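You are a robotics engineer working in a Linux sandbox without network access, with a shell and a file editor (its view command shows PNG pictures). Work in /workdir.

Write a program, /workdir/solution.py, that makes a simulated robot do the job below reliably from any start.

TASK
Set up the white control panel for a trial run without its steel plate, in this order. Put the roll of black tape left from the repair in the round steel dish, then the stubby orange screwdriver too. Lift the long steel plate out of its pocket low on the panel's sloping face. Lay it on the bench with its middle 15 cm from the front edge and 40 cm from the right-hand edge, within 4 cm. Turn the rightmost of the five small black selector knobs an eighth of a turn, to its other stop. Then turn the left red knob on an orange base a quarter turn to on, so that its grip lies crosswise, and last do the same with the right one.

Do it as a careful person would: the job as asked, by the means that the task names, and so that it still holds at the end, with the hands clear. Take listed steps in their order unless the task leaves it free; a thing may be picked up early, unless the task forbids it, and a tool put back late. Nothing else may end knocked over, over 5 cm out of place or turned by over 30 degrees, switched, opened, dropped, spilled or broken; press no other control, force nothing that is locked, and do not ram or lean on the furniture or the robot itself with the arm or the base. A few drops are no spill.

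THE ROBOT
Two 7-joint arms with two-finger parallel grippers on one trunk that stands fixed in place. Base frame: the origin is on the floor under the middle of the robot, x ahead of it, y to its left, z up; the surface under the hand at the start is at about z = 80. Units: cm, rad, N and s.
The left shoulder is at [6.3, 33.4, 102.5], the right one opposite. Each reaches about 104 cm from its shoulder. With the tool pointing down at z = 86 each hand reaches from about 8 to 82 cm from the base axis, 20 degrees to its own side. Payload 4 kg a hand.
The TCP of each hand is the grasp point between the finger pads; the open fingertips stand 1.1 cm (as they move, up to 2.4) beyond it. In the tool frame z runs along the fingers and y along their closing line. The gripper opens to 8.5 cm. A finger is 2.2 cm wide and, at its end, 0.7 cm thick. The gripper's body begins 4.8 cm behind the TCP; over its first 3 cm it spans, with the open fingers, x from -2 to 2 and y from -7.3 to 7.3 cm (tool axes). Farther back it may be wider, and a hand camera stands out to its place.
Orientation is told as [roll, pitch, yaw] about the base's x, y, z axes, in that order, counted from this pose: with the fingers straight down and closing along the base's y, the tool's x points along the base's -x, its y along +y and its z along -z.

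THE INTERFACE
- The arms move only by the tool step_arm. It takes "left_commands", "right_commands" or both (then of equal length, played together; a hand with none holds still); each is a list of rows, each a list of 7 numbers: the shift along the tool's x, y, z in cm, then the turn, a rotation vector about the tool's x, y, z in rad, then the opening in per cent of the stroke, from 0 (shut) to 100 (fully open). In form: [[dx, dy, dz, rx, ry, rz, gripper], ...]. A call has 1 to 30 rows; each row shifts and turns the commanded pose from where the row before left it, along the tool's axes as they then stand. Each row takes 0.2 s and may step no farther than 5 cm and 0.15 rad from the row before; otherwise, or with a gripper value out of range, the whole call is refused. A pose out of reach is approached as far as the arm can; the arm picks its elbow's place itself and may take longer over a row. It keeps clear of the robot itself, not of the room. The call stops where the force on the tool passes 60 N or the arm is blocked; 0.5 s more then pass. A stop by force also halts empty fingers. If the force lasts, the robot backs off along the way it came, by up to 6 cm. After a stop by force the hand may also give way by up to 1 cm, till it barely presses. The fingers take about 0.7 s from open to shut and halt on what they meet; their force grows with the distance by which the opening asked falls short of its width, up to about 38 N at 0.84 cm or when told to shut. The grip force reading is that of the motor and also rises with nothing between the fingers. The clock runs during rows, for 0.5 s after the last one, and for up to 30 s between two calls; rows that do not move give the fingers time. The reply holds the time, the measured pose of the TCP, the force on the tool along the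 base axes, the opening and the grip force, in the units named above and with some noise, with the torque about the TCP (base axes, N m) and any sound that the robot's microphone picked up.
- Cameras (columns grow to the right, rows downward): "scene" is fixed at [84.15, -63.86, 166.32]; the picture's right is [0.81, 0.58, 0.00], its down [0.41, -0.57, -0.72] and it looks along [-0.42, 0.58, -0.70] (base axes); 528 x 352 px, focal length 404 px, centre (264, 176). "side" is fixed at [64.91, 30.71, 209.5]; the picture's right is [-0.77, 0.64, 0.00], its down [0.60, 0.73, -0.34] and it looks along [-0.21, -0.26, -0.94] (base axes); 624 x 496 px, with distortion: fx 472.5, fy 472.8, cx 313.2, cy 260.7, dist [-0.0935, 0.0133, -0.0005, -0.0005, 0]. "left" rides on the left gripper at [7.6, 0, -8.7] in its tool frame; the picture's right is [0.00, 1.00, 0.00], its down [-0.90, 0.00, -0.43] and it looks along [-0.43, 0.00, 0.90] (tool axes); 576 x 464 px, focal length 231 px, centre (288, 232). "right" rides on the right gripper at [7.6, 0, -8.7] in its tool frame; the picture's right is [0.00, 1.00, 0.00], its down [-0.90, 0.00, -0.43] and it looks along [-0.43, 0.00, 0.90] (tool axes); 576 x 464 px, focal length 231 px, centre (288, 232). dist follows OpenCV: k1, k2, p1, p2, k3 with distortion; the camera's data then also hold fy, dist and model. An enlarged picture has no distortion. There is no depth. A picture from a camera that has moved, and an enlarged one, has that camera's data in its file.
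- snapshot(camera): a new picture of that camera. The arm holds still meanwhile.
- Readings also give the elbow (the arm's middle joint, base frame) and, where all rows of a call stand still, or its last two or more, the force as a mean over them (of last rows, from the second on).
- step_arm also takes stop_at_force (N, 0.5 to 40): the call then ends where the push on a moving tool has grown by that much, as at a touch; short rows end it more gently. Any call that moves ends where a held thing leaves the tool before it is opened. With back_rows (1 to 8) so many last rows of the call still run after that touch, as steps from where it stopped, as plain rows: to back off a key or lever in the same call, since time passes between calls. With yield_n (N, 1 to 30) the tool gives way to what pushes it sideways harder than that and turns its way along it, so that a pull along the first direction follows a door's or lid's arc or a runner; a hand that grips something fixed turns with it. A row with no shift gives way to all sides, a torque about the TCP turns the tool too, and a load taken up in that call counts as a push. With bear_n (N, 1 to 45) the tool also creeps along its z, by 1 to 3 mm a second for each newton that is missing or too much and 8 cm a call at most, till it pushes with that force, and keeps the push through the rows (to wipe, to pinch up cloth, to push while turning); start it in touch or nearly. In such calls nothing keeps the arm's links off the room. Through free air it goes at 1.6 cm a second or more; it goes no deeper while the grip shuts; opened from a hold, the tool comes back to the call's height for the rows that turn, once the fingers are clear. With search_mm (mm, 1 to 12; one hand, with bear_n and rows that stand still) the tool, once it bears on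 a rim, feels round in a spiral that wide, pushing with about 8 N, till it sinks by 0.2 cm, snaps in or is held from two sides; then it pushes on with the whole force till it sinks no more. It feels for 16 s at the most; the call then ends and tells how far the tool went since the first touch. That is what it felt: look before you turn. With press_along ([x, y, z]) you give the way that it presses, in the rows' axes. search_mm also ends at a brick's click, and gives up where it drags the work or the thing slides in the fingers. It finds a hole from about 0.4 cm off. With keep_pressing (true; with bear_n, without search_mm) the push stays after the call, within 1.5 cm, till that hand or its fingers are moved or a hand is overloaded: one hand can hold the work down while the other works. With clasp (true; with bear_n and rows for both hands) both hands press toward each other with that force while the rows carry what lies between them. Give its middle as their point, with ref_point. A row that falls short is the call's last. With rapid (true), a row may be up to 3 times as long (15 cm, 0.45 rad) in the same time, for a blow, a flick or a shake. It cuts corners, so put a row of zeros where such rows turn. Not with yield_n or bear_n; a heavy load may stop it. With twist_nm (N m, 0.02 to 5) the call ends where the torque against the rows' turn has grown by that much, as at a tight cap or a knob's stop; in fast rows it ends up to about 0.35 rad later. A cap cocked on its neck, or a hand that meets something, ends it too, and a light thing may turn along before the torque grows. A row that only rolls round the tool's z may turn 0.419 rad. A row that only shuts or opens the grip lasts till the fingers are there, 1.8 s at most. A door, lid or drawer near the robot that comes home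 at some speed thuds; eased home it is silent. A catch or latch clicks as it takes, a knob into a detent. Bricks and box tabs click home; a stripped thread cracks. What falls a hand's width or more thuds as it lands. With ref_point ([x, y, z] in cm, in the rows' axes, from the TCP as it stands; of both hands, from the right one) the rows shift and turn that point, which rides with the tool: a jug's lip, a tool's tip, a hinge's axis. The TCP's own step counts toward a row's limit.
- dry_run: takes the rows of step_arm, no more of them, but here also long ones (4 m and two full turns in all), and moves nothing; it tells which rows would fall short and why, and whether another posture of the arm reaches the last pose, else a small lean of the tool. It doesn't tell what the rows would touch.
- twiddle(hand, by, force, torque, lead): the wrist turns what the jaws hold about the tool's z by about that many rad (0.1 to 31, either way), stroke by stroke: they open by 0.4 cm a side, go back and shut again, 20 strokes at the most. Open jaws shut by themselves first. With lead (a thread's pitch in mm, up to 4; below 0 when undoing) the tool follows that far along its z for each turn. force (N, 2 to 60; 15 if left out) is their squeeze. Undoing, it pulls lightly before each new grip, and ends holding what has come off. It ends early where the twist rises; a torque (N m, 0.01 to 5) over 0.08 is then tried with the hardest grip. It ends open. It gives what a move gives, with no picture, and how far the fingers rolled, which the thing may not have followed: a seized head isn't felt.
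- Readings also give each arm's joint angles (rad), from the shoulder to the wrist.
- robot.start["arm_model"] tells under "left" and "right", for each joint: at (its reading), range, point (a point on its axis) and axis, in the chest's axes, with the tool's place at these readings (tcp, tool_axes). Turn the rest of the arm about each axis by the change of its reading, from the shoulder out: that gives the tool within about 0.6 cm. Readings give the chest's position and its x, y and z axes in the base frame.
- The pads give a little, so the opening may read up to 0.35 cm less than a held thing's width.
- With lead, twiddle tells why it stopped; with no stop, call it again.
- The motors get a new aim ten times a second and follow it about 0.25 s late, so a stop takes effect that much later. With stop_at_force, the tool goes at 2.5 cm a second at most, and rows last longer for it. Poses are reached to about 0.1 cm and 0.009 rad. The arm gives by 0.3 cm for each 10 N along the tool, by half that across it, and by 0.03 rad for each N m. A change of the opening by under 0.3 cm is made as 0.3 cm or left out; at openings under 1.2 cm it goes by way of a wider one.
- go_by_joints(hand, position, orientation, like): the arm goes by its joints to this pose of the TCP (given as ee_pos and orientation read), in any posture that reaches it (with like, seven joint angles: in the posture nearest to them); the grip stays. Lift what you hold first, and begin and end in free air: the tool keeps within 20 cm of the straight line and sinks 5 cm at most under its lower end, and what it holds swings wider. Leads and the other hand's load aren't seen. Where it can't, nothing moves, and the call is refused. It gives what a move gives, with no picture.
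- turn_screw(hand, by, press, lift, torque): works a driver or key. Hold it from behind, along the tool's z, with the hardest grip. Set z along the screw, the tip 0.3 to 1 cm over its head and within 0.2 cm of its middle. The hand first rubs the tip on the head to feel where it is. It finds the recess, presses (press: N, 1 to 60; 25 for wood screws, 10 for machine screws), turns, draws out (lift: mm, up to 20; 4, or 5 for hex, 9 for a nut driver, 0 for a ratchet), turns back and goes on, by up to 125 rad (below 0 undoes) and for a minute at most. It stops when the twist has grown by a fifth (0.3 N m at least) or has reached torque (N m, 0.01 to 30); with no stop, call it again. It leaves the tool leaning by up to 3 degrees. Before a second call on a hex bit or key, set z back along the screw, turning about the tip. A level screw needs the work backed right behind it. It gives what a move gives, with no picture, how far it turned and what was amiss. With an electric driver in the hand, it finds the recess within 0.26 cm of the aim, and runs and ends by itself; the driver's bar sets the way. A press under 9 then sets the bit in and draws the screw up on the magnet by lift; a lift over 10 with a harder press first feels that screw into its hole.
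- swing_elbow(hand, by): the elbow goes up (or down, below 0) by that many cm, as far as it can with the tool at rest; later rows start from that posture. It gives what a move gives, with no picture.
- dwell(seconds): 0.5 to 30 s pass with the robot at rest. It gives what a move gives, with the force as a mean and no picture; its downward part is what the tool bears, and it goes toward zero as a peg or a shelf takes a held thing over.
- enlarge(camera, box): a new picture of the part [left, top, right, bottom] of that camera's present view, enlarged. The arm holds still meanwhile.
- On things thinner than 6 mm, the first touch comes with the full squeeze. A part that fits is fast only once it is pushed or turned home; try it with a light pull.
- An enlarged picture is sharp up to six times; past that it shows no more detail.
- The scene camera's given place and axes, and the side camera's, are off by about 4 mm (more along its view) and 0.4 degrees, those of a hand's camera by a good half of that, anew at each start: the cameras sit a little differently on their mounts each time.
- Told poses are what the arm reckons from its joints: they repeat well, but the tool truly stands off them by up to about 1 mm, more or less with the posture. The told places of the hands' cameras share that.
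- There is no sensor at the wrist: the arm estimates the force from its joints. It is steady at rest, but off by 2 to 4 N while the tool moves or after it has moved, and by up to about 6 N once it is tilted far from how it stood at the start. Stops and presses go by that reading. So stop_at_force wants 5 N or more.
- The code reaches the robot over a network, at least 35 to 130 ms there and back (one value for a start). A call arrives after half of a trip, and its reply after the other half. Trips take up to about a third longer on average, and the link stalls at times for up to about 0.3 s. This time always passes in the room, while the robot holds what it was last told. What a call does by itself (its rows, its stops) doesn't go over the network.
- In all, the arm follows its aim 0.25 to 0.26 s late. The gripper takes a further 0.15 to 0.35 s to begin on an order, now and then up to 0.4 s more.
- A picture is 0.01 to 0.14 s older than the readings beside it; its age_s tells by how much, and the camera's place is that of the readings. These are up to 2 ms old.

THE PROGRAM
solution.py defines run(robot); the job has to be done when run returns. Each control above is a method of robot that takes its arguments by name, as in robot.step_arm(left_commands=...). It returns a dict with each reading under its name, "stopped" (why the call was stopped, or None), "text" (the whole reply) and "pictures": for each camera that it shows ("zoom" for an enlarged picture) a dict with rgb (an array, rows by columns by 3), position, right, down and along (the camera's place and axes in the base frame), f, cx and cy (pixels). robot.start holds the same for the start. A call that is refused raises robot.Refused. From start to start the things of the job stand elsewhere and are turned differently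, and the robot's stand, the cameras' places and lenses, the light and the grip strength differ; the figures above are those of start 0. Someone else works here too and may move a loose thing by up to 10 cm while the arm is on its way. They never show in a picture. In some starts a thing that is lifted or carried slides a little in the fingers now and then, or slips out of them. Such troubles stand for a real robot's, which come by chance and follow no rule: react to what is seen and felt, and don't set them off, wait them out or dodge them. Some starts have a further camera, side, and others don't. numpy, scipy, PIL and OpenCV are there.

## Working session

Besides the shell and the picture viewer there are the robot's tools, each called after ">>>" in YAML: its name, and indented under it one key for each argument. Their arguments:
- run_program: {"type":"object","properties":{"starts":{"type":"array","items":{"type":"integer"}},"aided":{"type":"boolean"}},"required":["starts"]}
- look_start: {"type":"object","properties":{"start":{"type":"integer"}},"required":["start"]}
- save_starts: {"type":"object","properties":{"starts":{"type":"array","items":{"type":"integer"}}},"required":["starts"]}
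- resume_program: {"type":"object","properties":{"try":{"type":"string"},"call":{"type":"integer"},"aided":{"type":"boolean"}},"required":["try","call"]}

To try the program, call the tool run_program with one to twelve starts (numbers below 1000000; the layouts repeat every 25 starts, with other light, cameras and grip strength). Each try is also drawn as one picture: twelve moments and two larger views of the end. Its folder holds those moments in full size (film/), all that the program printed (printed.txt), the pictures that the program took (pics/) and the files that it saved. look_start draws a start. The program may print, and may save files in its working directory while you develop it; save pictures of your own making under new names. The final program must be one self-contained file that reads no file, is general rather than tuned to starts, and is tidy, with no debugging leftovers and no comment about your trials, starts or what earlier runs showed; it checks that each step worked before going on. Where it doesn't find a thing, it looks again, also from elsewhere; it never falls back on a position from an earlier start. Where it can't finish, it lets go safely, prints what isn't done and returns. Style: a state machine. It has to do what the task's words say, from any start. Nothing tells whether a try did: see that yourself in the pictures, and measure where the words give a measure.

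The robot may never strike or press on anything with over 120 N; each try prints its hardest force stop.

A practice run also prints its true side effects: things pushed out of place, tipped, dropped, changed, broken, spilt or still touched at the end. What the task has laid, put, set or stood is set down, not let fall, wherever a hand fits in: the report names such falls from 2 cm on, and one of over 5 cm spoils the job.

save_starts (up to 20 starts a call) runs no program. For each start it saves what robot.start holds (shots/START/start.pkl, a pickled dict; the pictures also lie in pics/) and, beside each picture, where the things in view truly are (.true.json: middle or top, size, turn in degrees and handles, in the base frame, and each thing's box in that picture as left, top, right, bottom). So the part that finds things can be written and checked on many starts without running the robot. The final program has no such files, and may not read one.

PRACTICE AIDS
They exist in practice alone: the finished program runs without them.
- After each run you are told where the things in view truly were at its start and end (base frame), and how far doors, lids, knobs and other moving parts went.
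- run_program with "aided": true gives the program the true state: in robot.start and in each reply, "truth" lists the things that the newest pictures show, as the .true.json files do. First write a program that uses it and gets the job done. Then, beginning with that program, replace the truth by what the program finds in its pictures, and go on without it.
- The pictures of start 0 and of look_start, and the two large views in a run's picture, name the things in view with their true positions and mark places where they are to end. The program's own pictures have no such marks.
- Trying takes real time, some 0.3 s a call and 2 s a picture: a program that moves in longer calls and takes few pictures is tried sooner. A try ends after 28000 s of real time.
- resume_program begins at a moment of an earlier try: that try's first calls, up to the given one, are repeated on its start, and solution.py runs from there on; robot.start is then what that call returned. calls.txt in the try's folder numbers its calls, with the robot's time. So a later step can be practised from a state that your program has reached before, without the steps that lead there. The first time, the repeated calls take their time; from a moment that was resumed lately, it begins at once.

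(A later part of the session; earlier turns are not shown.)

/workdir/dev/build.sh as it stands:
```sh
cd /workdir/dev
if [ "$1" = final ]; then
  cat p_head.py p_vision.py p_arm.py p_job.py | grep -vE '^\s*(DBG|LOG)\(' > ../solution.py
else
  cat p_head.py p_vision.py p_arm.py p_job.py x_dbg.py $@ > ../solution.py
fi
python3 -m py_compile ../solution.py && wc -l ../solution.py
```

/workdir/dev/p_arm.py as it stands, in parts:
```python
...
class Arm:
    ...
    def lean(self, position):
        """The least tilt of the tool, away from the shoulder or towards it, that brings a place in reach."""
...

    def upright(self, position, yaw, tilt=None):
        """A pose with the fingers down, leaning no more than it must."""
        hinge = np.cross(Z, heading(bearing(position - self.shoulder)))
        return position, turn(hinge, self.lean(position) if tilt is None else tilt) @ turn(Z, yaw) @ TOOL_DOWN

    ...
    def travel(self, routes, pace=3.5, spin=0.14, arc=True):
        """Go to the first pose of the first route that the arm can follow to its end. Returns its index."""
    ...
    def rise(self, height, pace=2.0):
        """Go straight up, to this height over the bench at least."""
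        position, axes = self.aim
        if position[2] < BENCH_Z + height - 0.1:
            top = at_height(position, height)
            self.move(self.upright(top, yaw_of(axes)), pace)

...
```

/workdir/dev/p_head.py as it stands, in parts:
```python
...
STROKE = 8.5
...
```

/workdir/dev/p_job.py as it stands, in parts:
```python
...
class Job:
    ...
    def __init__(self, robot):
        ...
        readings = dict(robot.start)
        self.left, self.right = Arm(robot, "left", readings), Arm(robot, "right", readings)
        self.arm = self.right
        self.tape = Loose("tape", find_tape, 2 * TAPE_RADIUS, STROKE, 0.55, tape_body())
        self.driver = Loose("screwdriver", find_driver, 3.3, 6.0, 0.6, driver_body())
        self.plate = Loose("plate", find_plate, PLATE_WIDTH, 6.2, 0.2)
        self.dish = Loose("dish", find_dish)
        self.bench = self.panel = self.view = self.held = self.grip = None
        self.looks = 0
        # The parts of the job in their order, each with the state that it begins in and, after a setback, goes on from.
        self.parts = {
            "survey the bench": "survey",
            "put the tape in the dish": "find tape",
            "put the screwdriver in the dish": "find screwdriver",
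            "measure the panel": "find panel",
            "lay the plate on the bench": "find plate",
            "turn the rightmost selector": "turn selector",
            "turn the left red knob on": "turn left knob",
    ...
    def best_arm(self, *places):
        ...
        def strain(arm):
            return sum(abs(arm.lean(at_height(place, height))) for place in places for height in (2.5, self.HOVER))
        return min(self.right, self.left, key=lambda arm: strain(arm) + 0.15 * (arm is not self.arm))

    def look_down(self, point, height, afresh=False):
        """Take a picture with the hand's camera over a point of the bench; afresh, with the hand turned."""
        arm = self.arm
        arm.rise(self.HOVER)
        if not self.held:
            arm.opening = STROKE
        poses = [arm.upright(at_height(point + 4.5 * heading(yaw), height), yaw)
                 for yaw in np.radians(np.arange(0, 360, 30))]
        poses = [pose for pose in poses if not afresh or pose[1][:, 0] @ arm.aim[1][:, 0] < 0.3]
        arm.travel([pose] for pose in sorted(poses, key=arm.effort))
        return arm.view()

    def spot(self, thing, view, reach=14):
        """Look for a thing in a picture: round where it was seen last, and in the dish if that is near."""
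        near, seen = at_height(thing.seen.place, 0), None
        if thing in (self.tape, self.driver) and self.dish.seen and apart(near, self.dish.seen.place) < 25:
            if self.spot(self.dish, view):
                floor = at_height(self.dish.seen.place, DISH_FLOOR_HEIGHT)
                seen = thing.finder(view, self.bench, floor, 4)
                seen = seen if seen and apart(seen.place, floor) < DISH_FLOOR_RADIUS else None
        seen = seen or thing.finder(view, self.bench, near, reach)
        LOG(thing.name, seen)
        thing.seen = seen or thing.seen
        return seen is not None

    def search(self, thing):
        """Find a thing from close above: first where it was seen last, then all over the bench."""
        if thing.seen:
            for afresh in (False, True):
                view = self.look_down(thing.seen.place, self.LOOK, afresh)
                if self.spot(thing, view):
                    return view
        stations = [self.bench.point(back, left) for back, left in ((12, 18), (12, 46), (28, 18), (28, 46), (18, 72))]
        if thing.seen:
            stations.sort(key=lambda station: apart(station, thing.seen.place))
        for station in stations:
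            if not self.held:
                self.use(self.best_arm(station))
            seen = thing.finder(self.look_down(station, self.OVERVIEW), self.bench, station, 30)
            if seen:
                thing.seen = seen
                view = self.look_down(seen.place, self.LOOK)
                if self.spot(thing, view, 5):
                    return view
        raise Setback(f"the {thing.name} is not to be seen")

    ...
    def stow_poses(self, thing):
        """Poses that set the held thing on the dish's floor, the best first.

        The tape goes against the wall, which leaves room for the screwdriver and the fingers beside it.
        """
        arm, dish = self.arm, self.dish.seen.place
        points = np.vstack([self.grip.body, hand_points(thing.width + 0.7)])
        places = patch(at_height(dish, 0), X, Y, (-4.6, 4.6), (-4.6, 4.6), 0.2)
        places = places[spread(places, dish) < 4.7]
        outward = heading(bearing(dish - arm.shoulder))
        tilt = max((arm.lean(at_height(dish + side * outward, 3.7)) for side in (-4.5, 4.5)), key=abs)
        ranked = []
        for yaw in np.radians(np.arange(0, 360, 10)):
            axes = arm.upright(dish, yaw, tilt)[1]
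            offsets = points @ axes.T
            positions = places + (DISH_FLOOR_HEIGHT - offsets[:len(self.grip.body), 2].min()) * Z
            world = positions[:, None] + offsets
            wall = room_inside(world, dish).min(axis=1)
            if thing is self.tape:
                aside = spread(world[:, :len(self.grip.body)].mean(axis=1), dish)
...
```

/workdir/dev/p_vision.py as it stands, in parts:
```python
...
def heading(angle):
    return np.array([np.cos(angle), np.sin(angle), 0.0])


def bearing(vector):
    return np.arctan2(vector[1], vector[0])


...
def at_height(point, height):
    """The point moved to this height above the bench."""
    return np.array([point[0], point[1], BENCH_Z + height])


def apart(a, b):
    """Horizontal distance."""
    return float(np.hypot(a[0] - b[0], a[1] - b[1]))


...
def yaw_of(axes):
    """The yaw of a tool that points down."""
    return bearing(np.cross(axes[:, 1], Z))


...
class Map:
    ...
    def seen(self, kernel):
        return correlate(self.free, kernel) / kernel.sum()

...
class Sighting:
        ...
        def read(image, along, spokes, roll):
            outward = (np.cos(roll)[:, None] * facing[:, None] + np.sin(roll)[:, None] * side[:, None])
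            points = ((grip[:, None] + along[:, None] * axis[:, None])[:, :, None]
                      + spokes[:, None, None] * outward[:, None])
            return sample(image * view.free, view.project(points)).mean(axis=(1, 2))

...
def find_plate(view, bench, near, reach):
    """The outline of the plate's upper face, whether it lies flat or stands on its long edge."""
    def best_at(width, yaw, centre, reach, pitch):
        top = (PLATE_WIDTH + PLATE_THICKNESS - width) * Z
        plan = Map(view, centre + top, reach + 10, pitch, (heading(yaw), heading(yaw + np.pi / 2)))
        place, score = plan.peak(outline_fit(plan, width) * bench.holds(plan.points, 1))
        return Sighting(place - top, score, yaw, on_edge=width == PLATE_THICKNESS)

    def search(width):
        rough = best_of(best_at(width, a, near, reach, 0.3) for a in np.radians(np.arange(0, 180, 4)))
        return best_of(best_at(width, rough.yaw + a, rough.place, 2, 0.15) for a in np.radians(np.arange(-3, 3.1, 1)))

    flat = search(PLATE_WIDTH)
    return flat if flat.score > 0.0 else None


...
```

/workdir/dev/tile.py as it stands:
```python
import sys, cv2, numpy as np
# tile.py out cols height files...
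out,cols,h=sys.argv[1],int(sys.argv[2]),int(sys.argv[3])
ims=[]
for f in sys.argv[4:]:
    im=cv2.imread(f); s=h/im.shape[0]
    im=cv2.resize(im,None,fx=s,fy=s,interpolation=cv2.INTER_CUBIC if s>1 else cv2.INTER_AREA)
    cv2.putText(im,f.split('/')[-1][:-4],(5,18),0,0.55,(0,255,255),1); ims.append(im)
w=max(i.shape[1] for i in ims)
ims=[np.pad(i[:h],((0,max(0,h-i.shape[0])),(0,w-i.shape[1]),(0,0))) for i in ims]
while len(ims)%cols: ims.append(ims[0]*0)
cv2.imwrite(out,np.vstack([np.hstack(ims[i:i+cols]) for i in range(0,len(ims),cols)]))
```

```bash
cd /workdir/dev && python3 - <<'E'
s=open('p_vision.py').read()
s=s.replace("return flat if flat.score > 0.0 else None","return flat if flat.score > 0.42 else None")
open('p_vision.py','w').write(s)
s=open('p_arm.py').read()
s=s.replace('''    def upright(self''','''    def lean_round(self, position, radius):
        """The tilt that brings everything within this radius of a place in reach."""
        outward = heading(bearing(position - self.shoulder))
        return max((self.lean(position + side * radius * outward) for side in (-1, 1)), key=abs)

    def upright(self''')
open('p_arm.py','w').write(s)
s=open('p_job.py').read()
s=s.replace('''        outward = heading(bearing(dish - arm.shoulder))
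        tilt = max((arm.lean(at_height(dish + side * outward, 3.7)) for side in (-4.5, 4.5)), key=abs)
''','''        tilt = arm.lean_round(at_height(dish, 3.7), 4.5)
''')
s=s.replace('''            return sum(abs(arm.lean(at_height(place, height))) for place in places for height in (2.5, self.HOVER))
        return min(self.right, self.left, key=lambda arm: strain(arm) + 0.15 * (arm is not self.arm))''','''            return sum(abs(arm.lean_round(at_height(place, 3), 4)) for place in places)
        return min(self.right, self.left, key=lambda arm: strain(arm) + 0.08 * (arm is not self.arm))''')
old=s[s.index('    def look_down('):s.index('    def spot(')]
new='''    def look_down(self, point, height, slant=0.0, afresh=False):
        """Take a picture of a point of the bench from above, or this far to one side; afresh, with the hand turned."""
        arm = self.arm
        arm.rise(self.HOVER)
        if not self.held:
            arm.opening = STROKE
        poses = []
        for yaw in np.radians(np.arange(0, 360, 30)):
            aside = slant * heading(yaw + np.pi / 2)
            place = min(point + aside, point - aside, key=lambda place: abs(apart(place, arm.shoulder) - 42))
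            if not afresh or np.cos(yaw - yaw_of(arm.aim[1])) < 0.3:
                poses.append(arm.upright(at_height(place + 4.5 * heading(yaw), height), yaw))
        arm.travel([pose] for pose in sorted(poses, key=arm.effort))
        return arm.view()

'''
s=s.replace(old,new)
s=s.replace('''        """Find a thing from close above: first where it was seen last, then all over the bench."""
        if thing.seen:
            for afresh in (False, True):
                view = self.look_down(thing.seen.place, self.LOOK, afresh)
''','''        """Find a thing from close above: first where it was seen last, then all over the bench."""
        slant = 9.0 if thing is self.plate else 0.0  # from straight above, the plate mirrors the lamp
        if thing.seen:
            for afresh in (False, True):
                view = self.look_down(thing.seen.place, self.LOOK, slant, afresh)
''')
s=s.replace("view = self.look_down(seen.place, self.LOOK)\n","view = self.look_down(seen.place, self.LOOK, slant)\n")
s=s.replace("        self.looks = 0\n","")
open('p_job.py','w').write(s)
E
sh build.sh
```

```text
1343 ../solution.py
```

>>> run_program:
  starts: [4,5,6,7,8,9,10,11]

```text
start 4: the program ran to its end; ended at 191 s after 125 calls; force stops 0; side effects: none; picture: runs/010_start4/film.png
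truly, at the start (base frame, cm): insulating tape middle [29.4, -2.1, 80.9], turned 79.0 degrees; steel parts dish middle [32.0, -26.1, 82.1], turned 84.0 degrees; stubby screwdriver middle [44.9, -7.1, 81.6], turned -141.0 degrees; steel armature plate middle [73.6, -15.1, 92.0], turned -90.0 degrees; bench front strip top [37.0, 12.0, 80.0], turned -90.0 degrees; fifth selector knob middle [85.0, -23.2, 105.3], turned to 0.0 degrees (shut 0.0, open 45.0); left isolator knob middle [79.0, -14.3, 100.6], turned to 0.0 degrees (shut 0.0, open 90.0); right isolator knob middle [79.1, -22.6, 100.6], turned to 0.0 degrees (shut 0.0, open 90.0)
truly, at the end (base frame, cm): insulating tape middle [29.1, -25.3, 82.3], turned 56.0 degrees; steel parts dish middle [32.0, -26.1, 82.1], turned 84.0 degrees; stubby screwdriver middle [35.3, -30.3, 84.3], turned -74.0 degrees; steel armature plate middle [39.1, -3.7, 80.5], turned -91.0 degrees; bench front strip top [37.0, 12.0, 80.0], turned -90.0 degrees; fifth selector knob middle [85.0, -23.2, 105.3], turned to 45.0 degrees (shut 0.0, open 45.0); left isolator knob middle [79.0, -14.3, 100.5], turned to 90.0 degrees (shut 0.0, open 90.0); right isolator knob middle [79.1, -22.6, 100.6], turned to 90.0 degrees (shut 0.0, open 90.0); bolt middle [32.0, 74.0, 80.9], turned -20.0 degrees; wing nut middle [40.0, 73.5, 81.0], turned -40.0 degrees; nut middle [46.0, 72.0, 80.4], turned -80.0 degrees; sponge middle [55.0, 65.0, 81.6]; duster cloth middle [37.2, 91.8, 80.1], its own corners [[25.4, 102.5, 80.1], [26.4, 80.7, 80.2], [48.3, 81.6, 80.2], [47.4, 103.3, 80.1]], 100% lying open; mains lead plug middle [58.3, 55.0, 82.5], turned -90.0 degrees
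truly, parts that move: fifth selector knob turns from 0 (shut) to 45 (open) degrees: 0 at the start, 0 to 45 on the way, 45 at the end; left isolator knob turns from 0 (shut) to 90 (open) degrees: 0 at the start, 0 to 90 on the way, 90 at the end; right isolator knob turns from 0 (shut) to 90 (open) degrees: 0 at the start, 0 to 90 on the way, 90 at the end; third selector knob turns from 0 (shut) to 45 (open) degrees: 0 at the start, 0 to 0 on the way, 0 at the end; second selector knob turns from 0 (shut) to 45 (open) degrees: 0 at the start, 0 to 0 on the way, 0 at the end; fourth selector knob turns from 0 (shut) to 45 (open) degrees: 0 at the start, 0 to 0 on the way, 0 at the end; first selector knob turns from 0 (shut) to 45 (open) degrees: 0 at the start, 0 to 0 on the way, 0 at the end; supply changeover knob turns from -45 (shut) to 45 (open) degrees: -45 at the start, -45 to -45 on the way, -45 at the end
The job is done.

start 5: the program ran to its end; ended at 199 s after 135 calls; force stops 0; side effects: none; picture: runs/010_start5/film.png
truly, at the start (base frame, cm): insulating tape middle [36.5, 24.1, 80.9], turned -5.0 degrees; steel parts dish middle [22.4, -22.1, 82.1], turned 113.0 degrees; stubby screwdriver middle [23.4, 7.5, 81.6], turned -148.0 degrees; steel armature plate middle [63.6, -10.1, 92.0], turned -90.0 degrees; bench front strip top [27.0, 17.0, 80.0], turned -90.0 degrees; fifth selector knob middle [75.0, -18.2, 105.3], turned to 0.0 degrees (shut 0.0, open 45.0); left isolator knob middle [69.0, -9.3, 100.6], turned to 0.0 degrees (shut 0.0, open 90.0); right isolator knob middle [69.1, -17.6, 100.6], turned to 0.0 degrees (shut 0.0, open 90.0); mains lead middle [46.9, 16.6, 80.5]; first selector knob middle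 [75.0, 8.6, 105.3], turned to 0.0 degrees (shut 0.0, open 45.0); second selector knob middle [75.0, 1.9, 105.3], turned to 0.0 degrees (shut 0.0, open 45.0); mains lead connector middle [42.8, 29.4, 81.0], turned 0.0 degrees; third selector knob middle [75.0, -4.8, 105.3], turned to 0.0 degrees (shut 0.0, open 45.0)
truly, at the end (base frame, cm): insulating tape middle [24.6, -24.0, 82.3], turned -16.0 degrees; steel parts dish middle [22.4, -22.1, 82.1], turned 113.0 degrees; stubby screwdriver middle [20.9, -21.1, 83.0], turned -111.0 degrees; steel armature plate middle [29.0, 1.0, 80.5], turned -90.0 degrees; bench front strip top [27.0, 17.0, 80.0], turned -90.0 degrees; fifth selector knob middle [75.0, -18.2, 105.3], turned to 45.0 degrees (shut 0.0, open 45.0); left isolator knob middle [69.0, -9.3, 100.5], turned to 90.0 degrees (shut 0.0, open 90.0); right isolator knob middle [69.1, -17.6, 100.6], turned to 90.0 degrees (shut 0.0, open 90.0); bolt middle [22.0, 79.0, 80.9], turned -20.0 degrees; wing nut middle [30.0, 78.5, 81.0], turned -40.0 degrees; nut middle [36.0, 77.0, 80.4], turned -80.0 degrees; sponge middle [45.0, 70.0, 81.6]; mains lead plug middle [48.3, 60.0, 82.5], turned -90.0 degrees; bench socket knob middle [52.0, 52.5, 83.2], turned to 45.0 degrees (shut -45.0, open 45.0); cartridge fuse middle [51.0, 76.0, 81.1], turned 0.0 degrees; cartridge fuse middle [51.0, 79.2, 81.1], turned 0.0 degrees
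truly, parts that move: fifth selector knob turns from 0 (shut) to 45 (open) degrees: 0 at the start, -0.1 to 45 on the way, 45 at the end; left isolator knob turns from 0 (shut) to 90 (open) degrees: 0 at the start, 0 to 90 on the way, 90 at the end; right isolator knob turns from 0 (shut) to 90 (open) degrees: 0 at the start, 0 to 90 on the way, 90 at the end; first selector knob turns from 0 (shut) to 45 (open) degrees: 0 at the start, 0 to 0 on the way, 0 at the end; second selector knob turns from 0 (shut) to 45 (open) degrees: 0 at the start, 0 to 0 on the way, 0 at the end; third selector knob turns from 0 (shut) to 45 (open) degrees: 0 at the start, 0 to 0 on the way, 0 at the end; bench socket knob turns from -45 (shut) to 45 (open) degrees: 45 at the start, 45 to 45 on the way, 45 at the end; fuse test button slides from 0 (shut) to 4 (open) mm: -0 at the start, -0 to -0 on the way, -0 at the end
The job is done.

start 6: the program ran to its end; ended at 203 s after 140 calls; force stops 0; side effects: none; picture: runs/010_start6/film.png
truly, at the start (base frame, cm): insulating tape middle [33.7, 12.0, 80.9], turned 1.0 degrees; steel parts dish middle [30.8, -28.1, 82.1], turned 80.0 degrees; stubby screwdriver middle [36.9, -5.2, 81.6], turned 71.0 degrees; steel armature plate middle [68.6, -20.1, 92.0], turned -90.0 degrees; bench front strip top [32.0, 7.0, 80.0], turned -90.0 degrees; fifth selector knob middle [80.0, -28.2, 105.3], turned to 0.0 degrees (shut 0.0, open 45.0); left isolator knob middle [74.0, -19.3, 100.6], turned to 0.0 degrees (shut 0.0, open 90.0); right isolator knob middle [74.1, -27.6, 100.6], turned to 0.0 degrees (shut 0.0, open 90.0)
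truly, at the end (base frame, cm): insulating tape middle [33.8, -27.3, 82.3], turned -9.0 degrees; steel parts dish middle [30.9, -28.1, 82.1], turned 80.0 degrees; stubby screwdriver middle [29.3, -28.4, 83.0], turned 71.0 degrees; steel armature plate middle [33.5, -8.6, 80.5], turned -90.0 degrees; bench front strip top [32.0, 7.0, 80.0], turned -90.0 degrees; fifth selector knob middle [80.0, -28.2, 105.3], turned to 45.0 degrees (shut 0.0, open 45.0); left isolator knob middle [74.0, -19.3, 100.5], turned to 90.0 degrees (shut 0.0, open 90.0); right isolator knob middle [74.1, -27.6, 100.6], turned to 90.0 degrees (shut 0.0, open 90.0); bolt middle [27.0, 69.0, 80.9], turned -20.0 degrees; wing nut middle [35.0, 68.5, 81.0], turned -40.0 degrees; nut middle [41.0, 67.0, 80.4], turned -80.0 degrees; duster cloth middle [32.2, 86.8, 80.1], its own corners [[20.4, 97.5, 80.1], [21.4, 75.7, 80.2], [43.4, 76.6, 80.2], [42.4, 98.3, 80.1]], 100% lying open; sponge middle [50.0, 60.0, 81.6]; mains lead middle [51.9, 6.6, 80.5]; mains lead plug middle [53.3, 50.0, 82.5], turned -90.0 degrees; cartridge fuse middle [56.0, 66.0, 81.1], turned 0.0 degrees
truly, parts that move: fifth selector knob turns from 0 (shut) to 45 (open) degrees: 0 at the start, 0 to 45 on the way, 45 at the end; left isolator knob turns from 0 (shut) to 90 (open) degrees: 0 at the start, 0 to 90 on the way, 90 at the end; right isolator knob turns from 0 (shut) to 90 (open) degrees: 0 at the start, 0 to 90 on the way, 90 at the end; bench socket knob turns from -45 (shut) to 45 (open) degrees: 45 at the start, 45 to 45 on the way, 45 at the end; supply changeover knob turns from -45 (shut) to 45 (open) degrees: -45 at the start, -45 to -45 on the way, -45 at the end; fourth selector knob turns from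 0 (shut) to 45 (open) degrees: 0 at the start, 0 to 0 on the way, 0 at the end; third selector knob turns from 0 (shut) to 45 (open) degrees: 0 at the start, 0 to 0 on the way, 0 at the end; second selector knob turns from 0 (shut) to 45 (open) degrees: 0 at the start, 0 to 0 on the way, 0 at the end
The job is done.

start 7: the program ran to its end; ended at 216 s after 152 calls; force stops 0; side effects: none; picture: runs/010_start7/film.png
truly, at the start (base frame, cm): insulating tape middle [24.0, 20.6, 80.9], turned -156.0 degrees; steel parts dish middle [31.1, -18.8, 82.1], turned -50.0 degrees; stubby screwdriver middle [39.7, 14.7, 81.6], turned -32.0 degrees; steel armature plate middle [68.6, -0.1, 92.0], turned -90.0 degrees; bench front strip top [32.0, 27.0, 80.0], turned -90.0 degrees; fifth selector knob middle [80.0, -8.2, 105.3], turned to 0.0 degrees (shut 0.0, open 45.0); left isolator knob middle [74.0, 0.7, 100.6], turned to 0.0 degrees (shut 0.0, open 90.0); right isolator knob middle [74.1, -7.6, 100.6], turned to 0.0 degrees (shut 0.0, open 90.0)
truly, at the end (base frame, cm): insulating tape middle [27.9, -18.4, 82.3], turned -164.0 degrees; steel parts dish middle [30.9, -18.8, 82.1], turned -50.0 degrees; stubby screwdriver middle [32.3, -20.1, 83.0], turned -130.0 degrees; steel armature plate middle [33.7, 11.2, 80.5], turned -90.0 degrees; bench front strip top [32.0, 27.0, 80.0], turned -90.0 degrees; fifth selector knob middle [80.0, -8.2, 105.3], turned to 45.0 degrees (shut 0.0, open 45.0); left isolator knob middle [74.0, 0.7, 100.5], turned to 90.0 degrees (shut 0.0, open 90.0); right isolator knob middle [74.1, -7.6, 100.6], turned to 90.0 degrees (shut 0.0, open 90.0); bolt middle [27.0, 89.0, 80.9], turned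 -20.0 degrees; wing nut middle [35.0, 88.5, 81.0], turned -40.0 degrees; mains lead plug middle [53.3, 70.0, 82.5], turned -90.0 degrees; nut middle [41.0, 87.0, 80.4], turned -80.0 degrees; sponge middle [50.0, 80.0, 81.6]; bench socket knob middle [57.0, 62.5, 83.2], turned to 45.0 degrees (shut -45.0, open 45.0)
truly, parts that move: fifth selector knob turns from 0 (shut) to 45 (open) degrees: 0 at the start, -0.1 to 45 on the way, 45 at the end; left isolator knob turns from 0 (shut) to 90 (open) degrees: 0 at the start, 0 to 90 on the way, 90 at the end; right isolator knob turns from 0 (shut) to 90 (open) degrees: 0 at the start, 0 to 90 on the way, 90 at the end; bench socket knob turns from -45 (shut) to 45 (open) degrees: 45 at the start, 45 to 45 on the way, 45 at the end; second selector knob turns from 0 (shut) to 45 (open) degrees: 0 at the start, 0 to 0 on the way, 0 at the end; first selector knob turns from 0 (shut) to 45 (open) degrees: 0 at the start, 0 to 0 on the way, 0 at the end; third selector knob turns from 0 (shut) to 45 (open) degrees: 0 at the start, 0 to 0 on the way, 0 at the end; fourth selector knob turns from 0 (shut) to 45 (open) degrees: 0 at the start, 0 to 0 on the way, 0 at the end
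          setback: the fingers are 0.0 cm apart, not on the tape
          setback: the right arm was stopped in row 10 (right hand): the held thing left the tool; the commanded pose is now the measured one
The job is done.

start 8: the program ran to its end; ended at 191 s after 126 calls; force stops 0; side effects: none; picture: runs/010_start8/film.png
truly, at the start (base frame, cm): insulating tape middle [26.8, 18.3, 80.9], turned -50.0 degrees; steel parts dish middle [37.4, -27.0, 82.1], turned -171.0 degrees; stubby screwdriver middle [38.0, 3.9, 81.6], turned -174.0 degrees; steel armature plate middle [68.6, -10.1, 92.0], turned -90.0 degrees; bench front strip top [32.0, 17.0, 80.0], turned -90.0 degrees; fifth selector knob middle [80.0, -18.2, 105.3], turned to 0.0 degrees (shut 0.0, open 45.0); left isolator knob middle [74.0, -9.3, 100.6], turned to 0.0 degrees (shut 0.0, open 90.0); right isolator knob middle [74.1, -17.6, 100.6], turned to 0.0 degrees (shut 0.0, open 90.0)
truly, at the end (base frame, cm): insulating tape middle [38.9, -24.5, 82.3], turned 9.0 degrees; steel parts dish middle [37.4, -27.1, 82.1], turned -172.0 degrees; stubby screwdriver middle [36.7, -29.0, 83.0], turned 119.0 degrees; steel armature plate middle [34.3, 1.0, 80.5], turned -90.0 degrees; bench front strip top [32.0, 17.0, 80.0], turned -90.0 degrees; fifth selector knob middle [80.0, -18.2, 105.3], turned to 45.0 degrees (shut 0.0, open 45.0); left isolator knob middle [74.0, -9.3, 100.5], turned to 90.0 degrees (shut 0.0, open 90.0); right isolator knob middle [74.1, -17.6, 100.6], turned to 90.0 degrees (shut 0.0, open 90.0); bolt middle [27.0, 79.0, 80.9], turned -20.0 degrees; wing nut middle [35.0, 78.5, 81.0], turned -40.0 degrees; nut middle [41.0, 77.0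, 80.4], turned -80.0 degrees; sponge middle [50.0, 70.0, 81.6]; mains lead plug middle [53.3, 60.0, 82.5], turned -90.0 degrees; bench socket knob middle [57.0, 52.5, 83.2], turned to 45.0 degrees (shut -45.0, open 45.0); cartridge fuse middle [56.0, 76.0, 81.1], turned 0.0 degrees; duster cloth middle [32.3, 96.8, 80.1], its own corners [[20.4, 107.5, 80.1], [21.4, 85.7, 80.2], [43.4, 86.6, 80.2], [42.4, 108.3, 80.1]], 100% lying open
truly, parts that move: fifth selector knob turns from 0 (shut) to 45 (open) degrees: 0 at the start, -0.2 to 45 on the way, 45 at the end; left isolator knob turns from 0 (shut) to 90 (open) degrees: 0 at the start, 0 to 90 on the way, 90 at the end; right isolator knob turns from 0 (shut) to 90 (open) degrees: 0 at the start, 0 to 90 on the way, 90 at the end; bench socket knob turns from -45 (shut) to 45 (open) degrees: 45 at the start, 45 to 45 on the way, 45 at the end; fourth selector knob turns from 0 (shut) to 45 (open) degrees: 0 at the start, 0 to 0 on the way, 0 at the end; third selector knob turns from 0 (shut) to 45 (open) degrees: 0 at the start, 0 to 0 on the way, 0 at the end; first selector knob turns from 0 (shut) to 45 (open) degrees: 0 at the start, 0 to 0 on the way, 0 at the end; second selector knob turns from 0 (shut) to 45 (open) degrees: 0 at the start, 0 to 0 on the way, 0 at the end
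The job is done.

start 9: the program ran to its end; ended at 191 s after 129 calls; force stops 0; side effects: none; picture: runs/010_start9/film.png
truly, at the start (base frame, cm): insulating tape middle [33.5, 29.9, 80.9], turned 152.0 degrees; steel parts dish middle [36.3, -21.4, 82.1], turned 94.0 degrees; stubby screwdriver middle [43.9, 15.8, 81.6], turned -152.0 degrees; steel armature plate middle [73.6, -5.1, 92.0], turned -90.0 degrees; bench front strip top [37.0, 22.0, 80.0], turned -90.0 degrees; fifth selector knob middle [85.0, -13.2, 105.3], turned to 0.0 degrees (shut 0.0, open 45.0); left isolator knob middle [79.0, -4.3, 100.6], turned to 0.0 degrees (shut 0.0, open 90.0); right isolator knob middle [79.1, -12.6, 100.6], turned to 0.0 degrees (shut 0.0, open 90.0)
truly, at the end (base frame, cm): insulating tape middle [35.3, -18.6, 82.3], turned 142.0 degrees; steel parts dish middle [36.3, -21.4, 82.1], turned 94.0 degrees; stubby screwdriver middle [35.8, -23.3, 83.0], turned 160.0 degrees; steel armature plate middle [39.2, 6.3, 80.5], turned -90.0 degrees; bench front strip top [37.0, 22.0, 80.0], turned -90.0 degrees; fifth selector knob middle [85.0, -13.2, 105.3], turned to 44.9 degrees (shut 0.0, open 45.0); left isolator knob middle [79.0, -4.3, 100.5], turned to 90.0 degrees (shut 0.0, open 90.0); right isolator knob middle [79.1, -12.6, 100.6], turned to 90.0 degrees (shut 0.0, open 90.0); bolt middle [32.0, 84.0, 80.9], turned -20.0 degrees; wing nut middle [40.0, 83.5, 81.0], turned -40.0 degrees; nut middle [46.0, 82.0, 80.4], turned -80.0 degrees; sponge middle [55.0, 75.0, 81.6]; mains lead plug middle [58.3, 65.0, 82.5], turned -90.0 degrees
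truly, parts that move: fifth selector knob turns from 0 (shut) to 45 (open) degrees: 0 at the start, 0 to 45 on the way, 44.9 at the end; left isolator knob turns from 0 (shut) to 90 (open) degrees: 0 at the start, 0 to 90 on the way, 90 at the end; right isolator knob turns from 0 (shut) to 90 (open) degrees: 0 at the start, 0 to 90 on the way, 90 at the end; bench socket knob turns from -45 (shut) to 45 (open) degrees: 45 at the start, 45 to 45 on the way, 45 at the end; supply changeover knob turns from -45 (shut) to 45 (open) degrees: -45 at the start, -45 to -45 on the way, -45 at the end; first selector knob turns from 0 (shut) to 45 (open) degrees: 0 at the start, 0 to 0 on the way, 0 at the end; second selector knob turns from 0 (shut) to 45 (open) degrees: 0 at the start, 0 to 0 on the way, 0 at the end; third selector knob turns from 0 (shut) to 45 (open) degrees: 0 at the start, 0 to 0 on the way, 0 at the end
          setback: the right arm fell short of its pose
The job is done.

start 10: the program ran to its end; ended at 207 s after 136 calls; force stops 0; side effects: none; picture: runs/010_start10/film.png
truly, at the start (base frame, cm): insulating tape middle [20.1, 6.7, 80.9], turned 130.0 degrees; steel parts dish middle [26.4, -31.5, 82.1], turned -69.0 degrees; stubby screwdriver middle [35.0, -4.1, 81.6], turned -149.0 degrees; steel armature plate middle [63.6, -10.1, 92.0], turned -90.0 degrees; bench front strip top [27.0, 17.0, 80.0], turned -90.0 degrees; fifth selector knob middle [75.0, -18.2, 105.3], turned to 0.0 degrees (shut 0.0, open 45.0); left isolator knob middle [69.0, -9.3, 100.6], turned to 0.0 degrees (shut 0.0, open 90.0); right isolator knob middle [69.1, -17.6, 100.6], turned to 0.0 degrees (shut 0.0, open 90.0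); first selector knob middle [75.0, 8.6, 105.3], turned to 0.0 degrees (shut 0.0, open 45.0); second selector knob middle [75.0, 1.9, 105.3], turned to 0.0 degrees (shut 0.0, open 45.0); mains lead middle [46.9, 16.6, 80.5]; third selector knob middle [75.0, -4.8, 105.3], turned to 0.0 degrees (shut 0.0, open 45.0); second breaker switch middle [80.2, 7.6, 109.5], turned to -0.0 degrees (shut 0.0, open 76.0); third breaker switch middle [80.2, 5.8, 109.5], turned to -0.0 degrees (shut 0.0, open 76.0); first breaker switch middle [80.2, 9.4, 109.5], turned to -0.0 degrees (shut 0.0, open 76.0); fourth breaker switch middle [80.2, 4.0, 109.5], turned to -0.0 degrees (shut 0.0, open 76.0)
truly, at the end (base frame, cm): insulating tape middle [27.8, -33.5, 82.3], turned 116.0 degrees; steel parts dish middle [26.2, -31.3, 82.1], turned -68.0 degrees; stubby screwdriver middle [24.0, -30.2, 83.0], turned -107.0 degrees; steel armature plate middle [28.9, 0.8, 80.5], turned -90.0 degrees; bench front strip top [27.0, 17.0, 80.0], turned -90.0 degrees; fifth selector knob middle [75.0, -18.2, 105.3], turned to 45.0 degrees (shut 0.0, open 45.0); left isolator knob middle [69.0, -9.3, 100.5], turned to 90.0 degrees (shut 0.0, open 90.0); right isolator knob middle [69.1, -17.6, 100.6], turned to 90.0 degrees (shut 0.0, open 90.0); bolt middle [22.0, 79.0, 80.9], turned -20.0 degrees; wing nut middle [30.0, 78.5, 81.0], turned -40.0 degrees; nut middle [36.0, 77.0, 80.4], turned -80.0 degrees; sponge middle [45.0, 70.0, 81.6]; mains lead plug middle [48.3, 60.0, 82.5], turned -90.0 degrees; bench socket knob middle [52.0, 52.5, 83.2], turned to 45.0 degrees (shut -45.0, open 45.0); cartridge fuse middle [51.0, 76.0, 81.1], turned 0.0 degrees; cartridge fuse middle [51.0, 79.2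, 81.1], turned 0.0 degrees
truly, parts that move: fifth selector knob turns from 0 (shut) to 45 (open) degrees: 0 at the start, 0 to 45 on the way, 45 at the end; left isolator knob turns from 0 (shut) to 90 (open) degrees: 0 at the start, 0 to 90 on the way, 90 at the end; right isolator knob turns from 0 (shut) to 90 (open) degrees: 0 at the start, 0 to 90 on the way, 90 at the end; first selector knob turns from 0 (shut) to 45 (open) degrees: 0 at the start, 0 to 0 on the way, 0 at the end; second selector knob turns from 0 (shut) to 45 (open) degrees: 0 at the start, 0 to 0 on the way, 0 at the end; third selector knob turns from 0 (shut) to 45 (open) degrees: 0 at the start, 0 to 0 on the way, 0 at the end; second breaker switch turns from 0 (shut) to 76 (open) degrees: -0 at the start, -0 to -0 on the way, -0 at the end; third breaker switch turns from 0 (shut) to 76 (open) degrees: -0 at the start, -0 to -0 on the way, -0 at the end
The job is done.

start 11: the program ran to its end; ended at 180 s after 126 calls; force stops 0; side effects: none; picture: runs/010_start11/film.png
truly, at the start (base frame, cm): insulating tape middle [31.4, 27.5, 80.9], turned 95.0 degrees; steel parts dish middle [29.3, -8.5, 82.1], turned 170.0 degrees; stubby screwdriver middle [38.1, 5.0, 81.6], turned -175.0 degrees; steel armature plate middle [68.6, -0.1, 92.0], turned -90.0 degrees; bench front strip top [32.0, 27.0, 80.0], turned -90.0 degrees; fifth selector knob middle [80.0, -8.2, 105.3], turned to 0.0 degrees (shut 0.0, open 45.0); left isolator knob middle [74.0, 0.7, 100.6], turned to 0.0 degrees (shut 0.0, open 90.0); right isolator knob middle [74.1, -7.6, 100.6], turned to 0.0 degrees (shut 0.0, open 90.0); mains lead middle [51.9, 26.6, 80.5]
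truly, at the end (base frame, cm): insulating tape middle [26.8, -7.2, 82.3], turned 96.0 degrees; steel parts dish middle [29.4, -8.5, 82.1], turned 170.0 degrees; stubby screwdriver middle [31.5, -9.1, 83.0], turned 101.0 degrees; steel armature plate middle [33.9, 11.5, 80.5], turned -90.0 degrees; bench front strip top [32.0, 27.0, 80.0], turned -90.0 degrees; fifth selector knob middle [80.0, -8.2, 105.3], turned to 45.0 degrees (shut 0.0, open 45.0); left isolator knob middle [74.0, 0.7, 100.5], turned to 90.0 degrees (shut 0.0, open 90.0); right isolator knob middle [74.1, -7.6, 100.6], turned to 90.0 degrees (shut 0.0, open 90.0); bolt middle [27.0, 89.0, 80.9], turned -20.0 degrees; wing nut middle [35.0, 88.5, 81.0], turned -40.0 degrees; mains lead plug middle [53.3, 70.0, 82.5], turned -90.0 degrees; nut middle [41.0, 87.0, 80.4], turned -80.0 degrees; sponge middle [50.0, 80.0, 81.6]; bench socket knob middle [57.0, 62.5, 83.2], turned to 45.0 degrees (shut -45.0, open 45.0); mains lead middle [51.9, 26.6, 80.5]; mains lead connector middle [47.8, 39.4, 81.0], turned 0.0 degrees
truly, parts that move: fifth selector knob turns from 0 (shut) to 45 (open) degrees: 0 at the start, -0.1 to 45 on the way, 45 at the end; left isolator knob turns from 0 (shut) to 90 (open) degrees: 0 at the start, 0 to 90 on the way, 90 at the end; right isolator knob turns from 0 (shut) to 90 (open) degrees: 0 at the start, 0 to 90 on the way, 90 at the end; bench socket knob turns from -45 (shut) to 45 (open) degrees: 45 at the start, 45 to 45 on the way, 45 at the end; third selector knob turns from 0 (shut) to 45 (open) degrees: 0 at the start, 0 to 0 on the way, 0 at the end; fourth selector knob turns from 0 (shut) to 45 (open) degrees: 0 at the start, 0 to 0 on the way, 0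 at the end; second selector knob turns from 0 (shut) to 45 (open) degrees: 0 at the start, 0 to 0 on the way, 0 at the end; supply changeover knob turns from -45 (shut) to 45 (open) degrees: -45 at the start, -45 to -45 on the way, -45 at the end
The job is done.
```

```bash
cd /workdir && ls runs/010_start4; sed -n 1,26p runs/010_start4/dbg.txt | cut -c1-150; echo; sed -n 1,52p runs/010_start7/dbg.txt | cut -c1-150; echo; grep -B6 -A6 setback runs/010_start9/dbg.txt | cut -c1-150; grep -h "set down\|plate down\|~ plate" runs/010_start*/dbg.txt | cut -c8-70 | paste - - - - -
```

```text
calls.txt
dbg.txt
film
film.png
pics
printed.txt
solution.py
   0.0 s  survey
   0.0 s  find tape
      . ~ dish ([32.12, -26.1, 80.0], 0.76, 0)
      . ~ tape ([29.64, -2.35, 80.0], 0.38, 0)
  15.4 s  pick tape
      . ~ dish None
      . ~ tape ([29.63, -2.37, 80.0], 0.41, 0)
  27.1 s  put tape
      . merit [np.float64(3.31), np.float64(3.26), np.float64(3.26), np.float64(3.26)] tilt 3
      . ~ dish ([32.24, -26.48, 80.0], 0.81, 0)
      . set down at -0.12 [ 29.35 -25.44  83.81]
  39.4 s  find tape
      . ~ dish ([32.22, -26.53, 80.0], 0.86, 0)
      . ~ tape ([29.2, -25.76, 81.4], 0.35, 0)
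  42.1 s  find screwdriver
      . ~ dish ([32.17, -26.2, 80.0], 0.76, 0)
      . ~ screwdriver ([46.82, -5.99, 80.0], 0.64, 38)
  45.5 s  pick screwdriver
      . ~ dish None
      . ~ screwdriver ([46.28, -5.88, 80.0], 0.55, -143)
  58.3 s  put screwdriver
      . merit [np.float64(1.19), np.float64(1.17), np.float64(1.17), np.float64(1.08)] tilt 3
      . ~ dish ([31.98, -26.6, 80.0], 0.76, 0)
      . ~ dish ([31.98, -26.59, 80.0], 0.77, 0)
      . ~ tape None
      . set down at 0.25 [ 34.91 -28.59  84.6 ]

   0.0 s  survey
   0.0 s  find tape
      . ~ tape ([24.09, 20.68, 80.0], 0.3, 0)
  15.1 s  pick tape
      . ~ tape ([24.07, 20.65, 80.0], 0.36, 0)
          setback: the fingers are 0.0 cm apart, not on the tape
  28.1 s  find tape
      . ~ tape ([27.13, 11.39, 80.0], 0.38, 0)
  30.5 s  pick tape
      . ~ tape ([27.08, 11.44, 80.0], 0.34, 0)
  42.1 s  put tape
      . merit [np.float64(3.14), np.float64(3.15), np.float64(3.13), np.float64(3.15)] tilt 0
      . ~ dish ([31.15, -18.87, 80.0], 0.82, 0)
      . set down at -0.07 [ 28.1  -18.41  83.65]
  54.9 s  find tape
      . ~ dish ([31.16, -18.88, 80.0], 0.87, 0)
      . ~ tape ([28.05, -18.58, 81.4], 0.3, 0)
  57.3 s  find screwdriver
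      . ~ screwdriver ([37.43, 16.0, 80.0], 0.66, 149)
  61.0 s  pick screwdriver
      . ~ screwdriver ([37.56, 15.92, 80.0], 0.59, 148)
  71.4 s  put screwdriver
      . merit [np.float64(1.3), np.float64(1.29), np.float64(1.27), np.float64(1.28)] tilt 0
          setback: the right arm was stopped in row 10 (right hand): the held thing left the tool; the commanded pose is now the measured one
  78.4 s  find screwdriver
      . ~ screwdriver ([40.23, -1.55, 80.0], 0.64, 105)
  80.5 s  pick screwdriver
      . ~ dish None
      . ~ screwdriver ([40.15, -1.94, 80.0], 0.53, 105)
  91.2 s  put screwdriver
      . merit [np.float64(1.27), np.float64(1.22), np.float64(1.22), np.float64(1.28)] tilt 0
      . ~ dish ([30.56, -18.76, 80.0], 0.88, 0)
      . ~ dish ([30.56, -18.78, 80.0], 0.88, 0)
      . ~ tape ([27.55, -18.49, 81.4], 0.28, 0)
      . set down at 0.01 [ 33.79 -17.97  84.38]
 103.5 s  find screwdriver
      . ~ dish ([30.55, -18.81, 80.0], 0.82, 0)
      . ~ screwdriver ([33.5, -18.4, 81.4], 0.67, 48)
 105.8 s  find panel
      . panel 14 [56.14 25.53 18.97] 0.004 [ 0.0716 -0.1601 -0.094  -0.0003  0.0006  0.0002] 0.048
 120.2 s  find plate
 120.2 s  lift plate
      . ~ pocket ([67.21, 0.14, 93.52], 0.77, 0)
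      . face at 0.11
 136.6 s  put plate
      . plate down at 0.07
 153.1 s  find plate
      . ~ plate ([33.69, 11.35, 80.0], 0.96, 90)
 155.4 s  turn selector
      . knob [-0.03 -0.03 -0.  ] 0.0 1.22
      . gap 0.83 click [0.0, -2.6, -0.3] [-0.69, 0.76, 0.45]
      . knob [0.04 0.02 0.  ] 45.0 1.16

  90.0 s  find plate
  90.0 s  lift plate
      . ~ pocket ([72.64, -4.97, 93.12], 0.73, 0)
      . face at 0.57
 106.1 s  put plate
      . plate down at -0.08
          setback: the right arm fell short of its pose
 126.1 s  find plate
      . ~ plate ([39.19, 6.55, 80.0], 0.91, 90)
 129.6 s  turn selector
      . knob [ 0.04 -0.03  0.  ] -1.5 1.41
      . gap 0.84 click [-9.5, -1.1, 1.8] [-0.73, -0.46, 0.38]
      . knob [-0.   -0.04 -0.  ] 43.5 1.32
 set down at -0.1 [ 27.69 -33.49  83.9 ]	 set down at -0.1 [ 24.58 -28.15  84.24]	 plate down at -0.03	 ~ plate ([28.87, 1.32, 80.0], 0.78, 90)	 ~ plate ([28.91, 1.08, 80.0], 0.77, 89)
 set down at 0.01 [27.06 -7.37 83.85]	 set down at -0.01 [ 31.84 -11.47  84.31]	 plate down at 0.32	 ~ plate ([33.79, 11.7, 80.0], 0.84, 91)	 ~ plate ([33.9, 10.95, 80.0], 0.84, 90)
 set down at -0.12 [ 29.35 -25.44  83.81]	 set down at 0.25 [ 34.91 -28.59  84.6 ]	 plate down at -0.1	 ~ plate ([39.04, -3.66, 80.0], 0.91, 89)	 ~ plate ([39.12, -4.27, 80.0], 0.86, 89)
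 set down at 0.02 [ 24.32 -23.89  83.88]	 set down at 0.0 [ 21.79 -18.8   84.35]	 plate down at -0.08	 ~ plate ([28.95, 1.18, 80.0], 0.87, 90)	 ~ plate ([28.99, 1.14, 80.0], 0.9, 90)
 set down at -0.02 [ 33.55 -27.37  83.82]	 set down at -0.02 [ 28.55 -30.89  84.29]	 plate down at 0.08	 ~ plate ([33.6, -8.39, 80.0], 0.82, 90)	 ~ plate ([33.56, -8.47, 80.0], 0.75, 90)
 set down at -0.07 [ 28.1  -18.41  83.65]	 set down at 0.01 [ 33.79 -17.97  84.38]	 plate down at 0.07	 ~ plate ([33.69, 11.35, 80.0], 0.96, 90)	 ~ plate ([33.64, 11.5, 80.0], 0.95, 90)
 set down at 0.14 [ 38.98 -24.26  84.01]	 set down at 0.07 [ 37.76 -30.52  84.28]	 plate down at 0.03	 ~ plate ([34.16, 1.1, 80.0], 0.9, 90)	 ~ plate ([34.16, 0.55, 80.0], 0.81, 91)
 set down at 0.02 [ 35.32 -18.63  83.8 ]	 set down at -0.03 [ 38.32 -24.29  84.27]	 plate down at -0.08	 ~ plate ([39.19, 6.55, 80.0], 0.91, 90)	 ~ plate ([39.25, 5.91, 80.0], 0.83, 90)
```

```bash
cd /workdir && ls runs/010_start4/pics | grep -E "(right|left).png" | tr '\n' ' '; python3 - <<'E'
import glob,os
fs=sorted(f for f in glob.glob('runs/010_start4/pics/*.png') if 'zoom' not in f)[10:14]
fs+=sorted(f for f in glob.glob('runs/010_start7/pics/*.png') if 'zoom' not in f)[12:17]
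os.system('python3 dev/tile.py /tmp/m.png 3 464 '+' '.join(fs))
E
```

```text
000_left.png 000_right.png 001_right.png 002_left.png 009_right.png 013_right.png 022_right.png 032_right.png 035_right.png 039_right.png 048_right.png 058_right.png 061_right.png 065_right.png 069_right.png 072_right.png 076_right.png 098_right.png 148_right.png 151_right.png 
```

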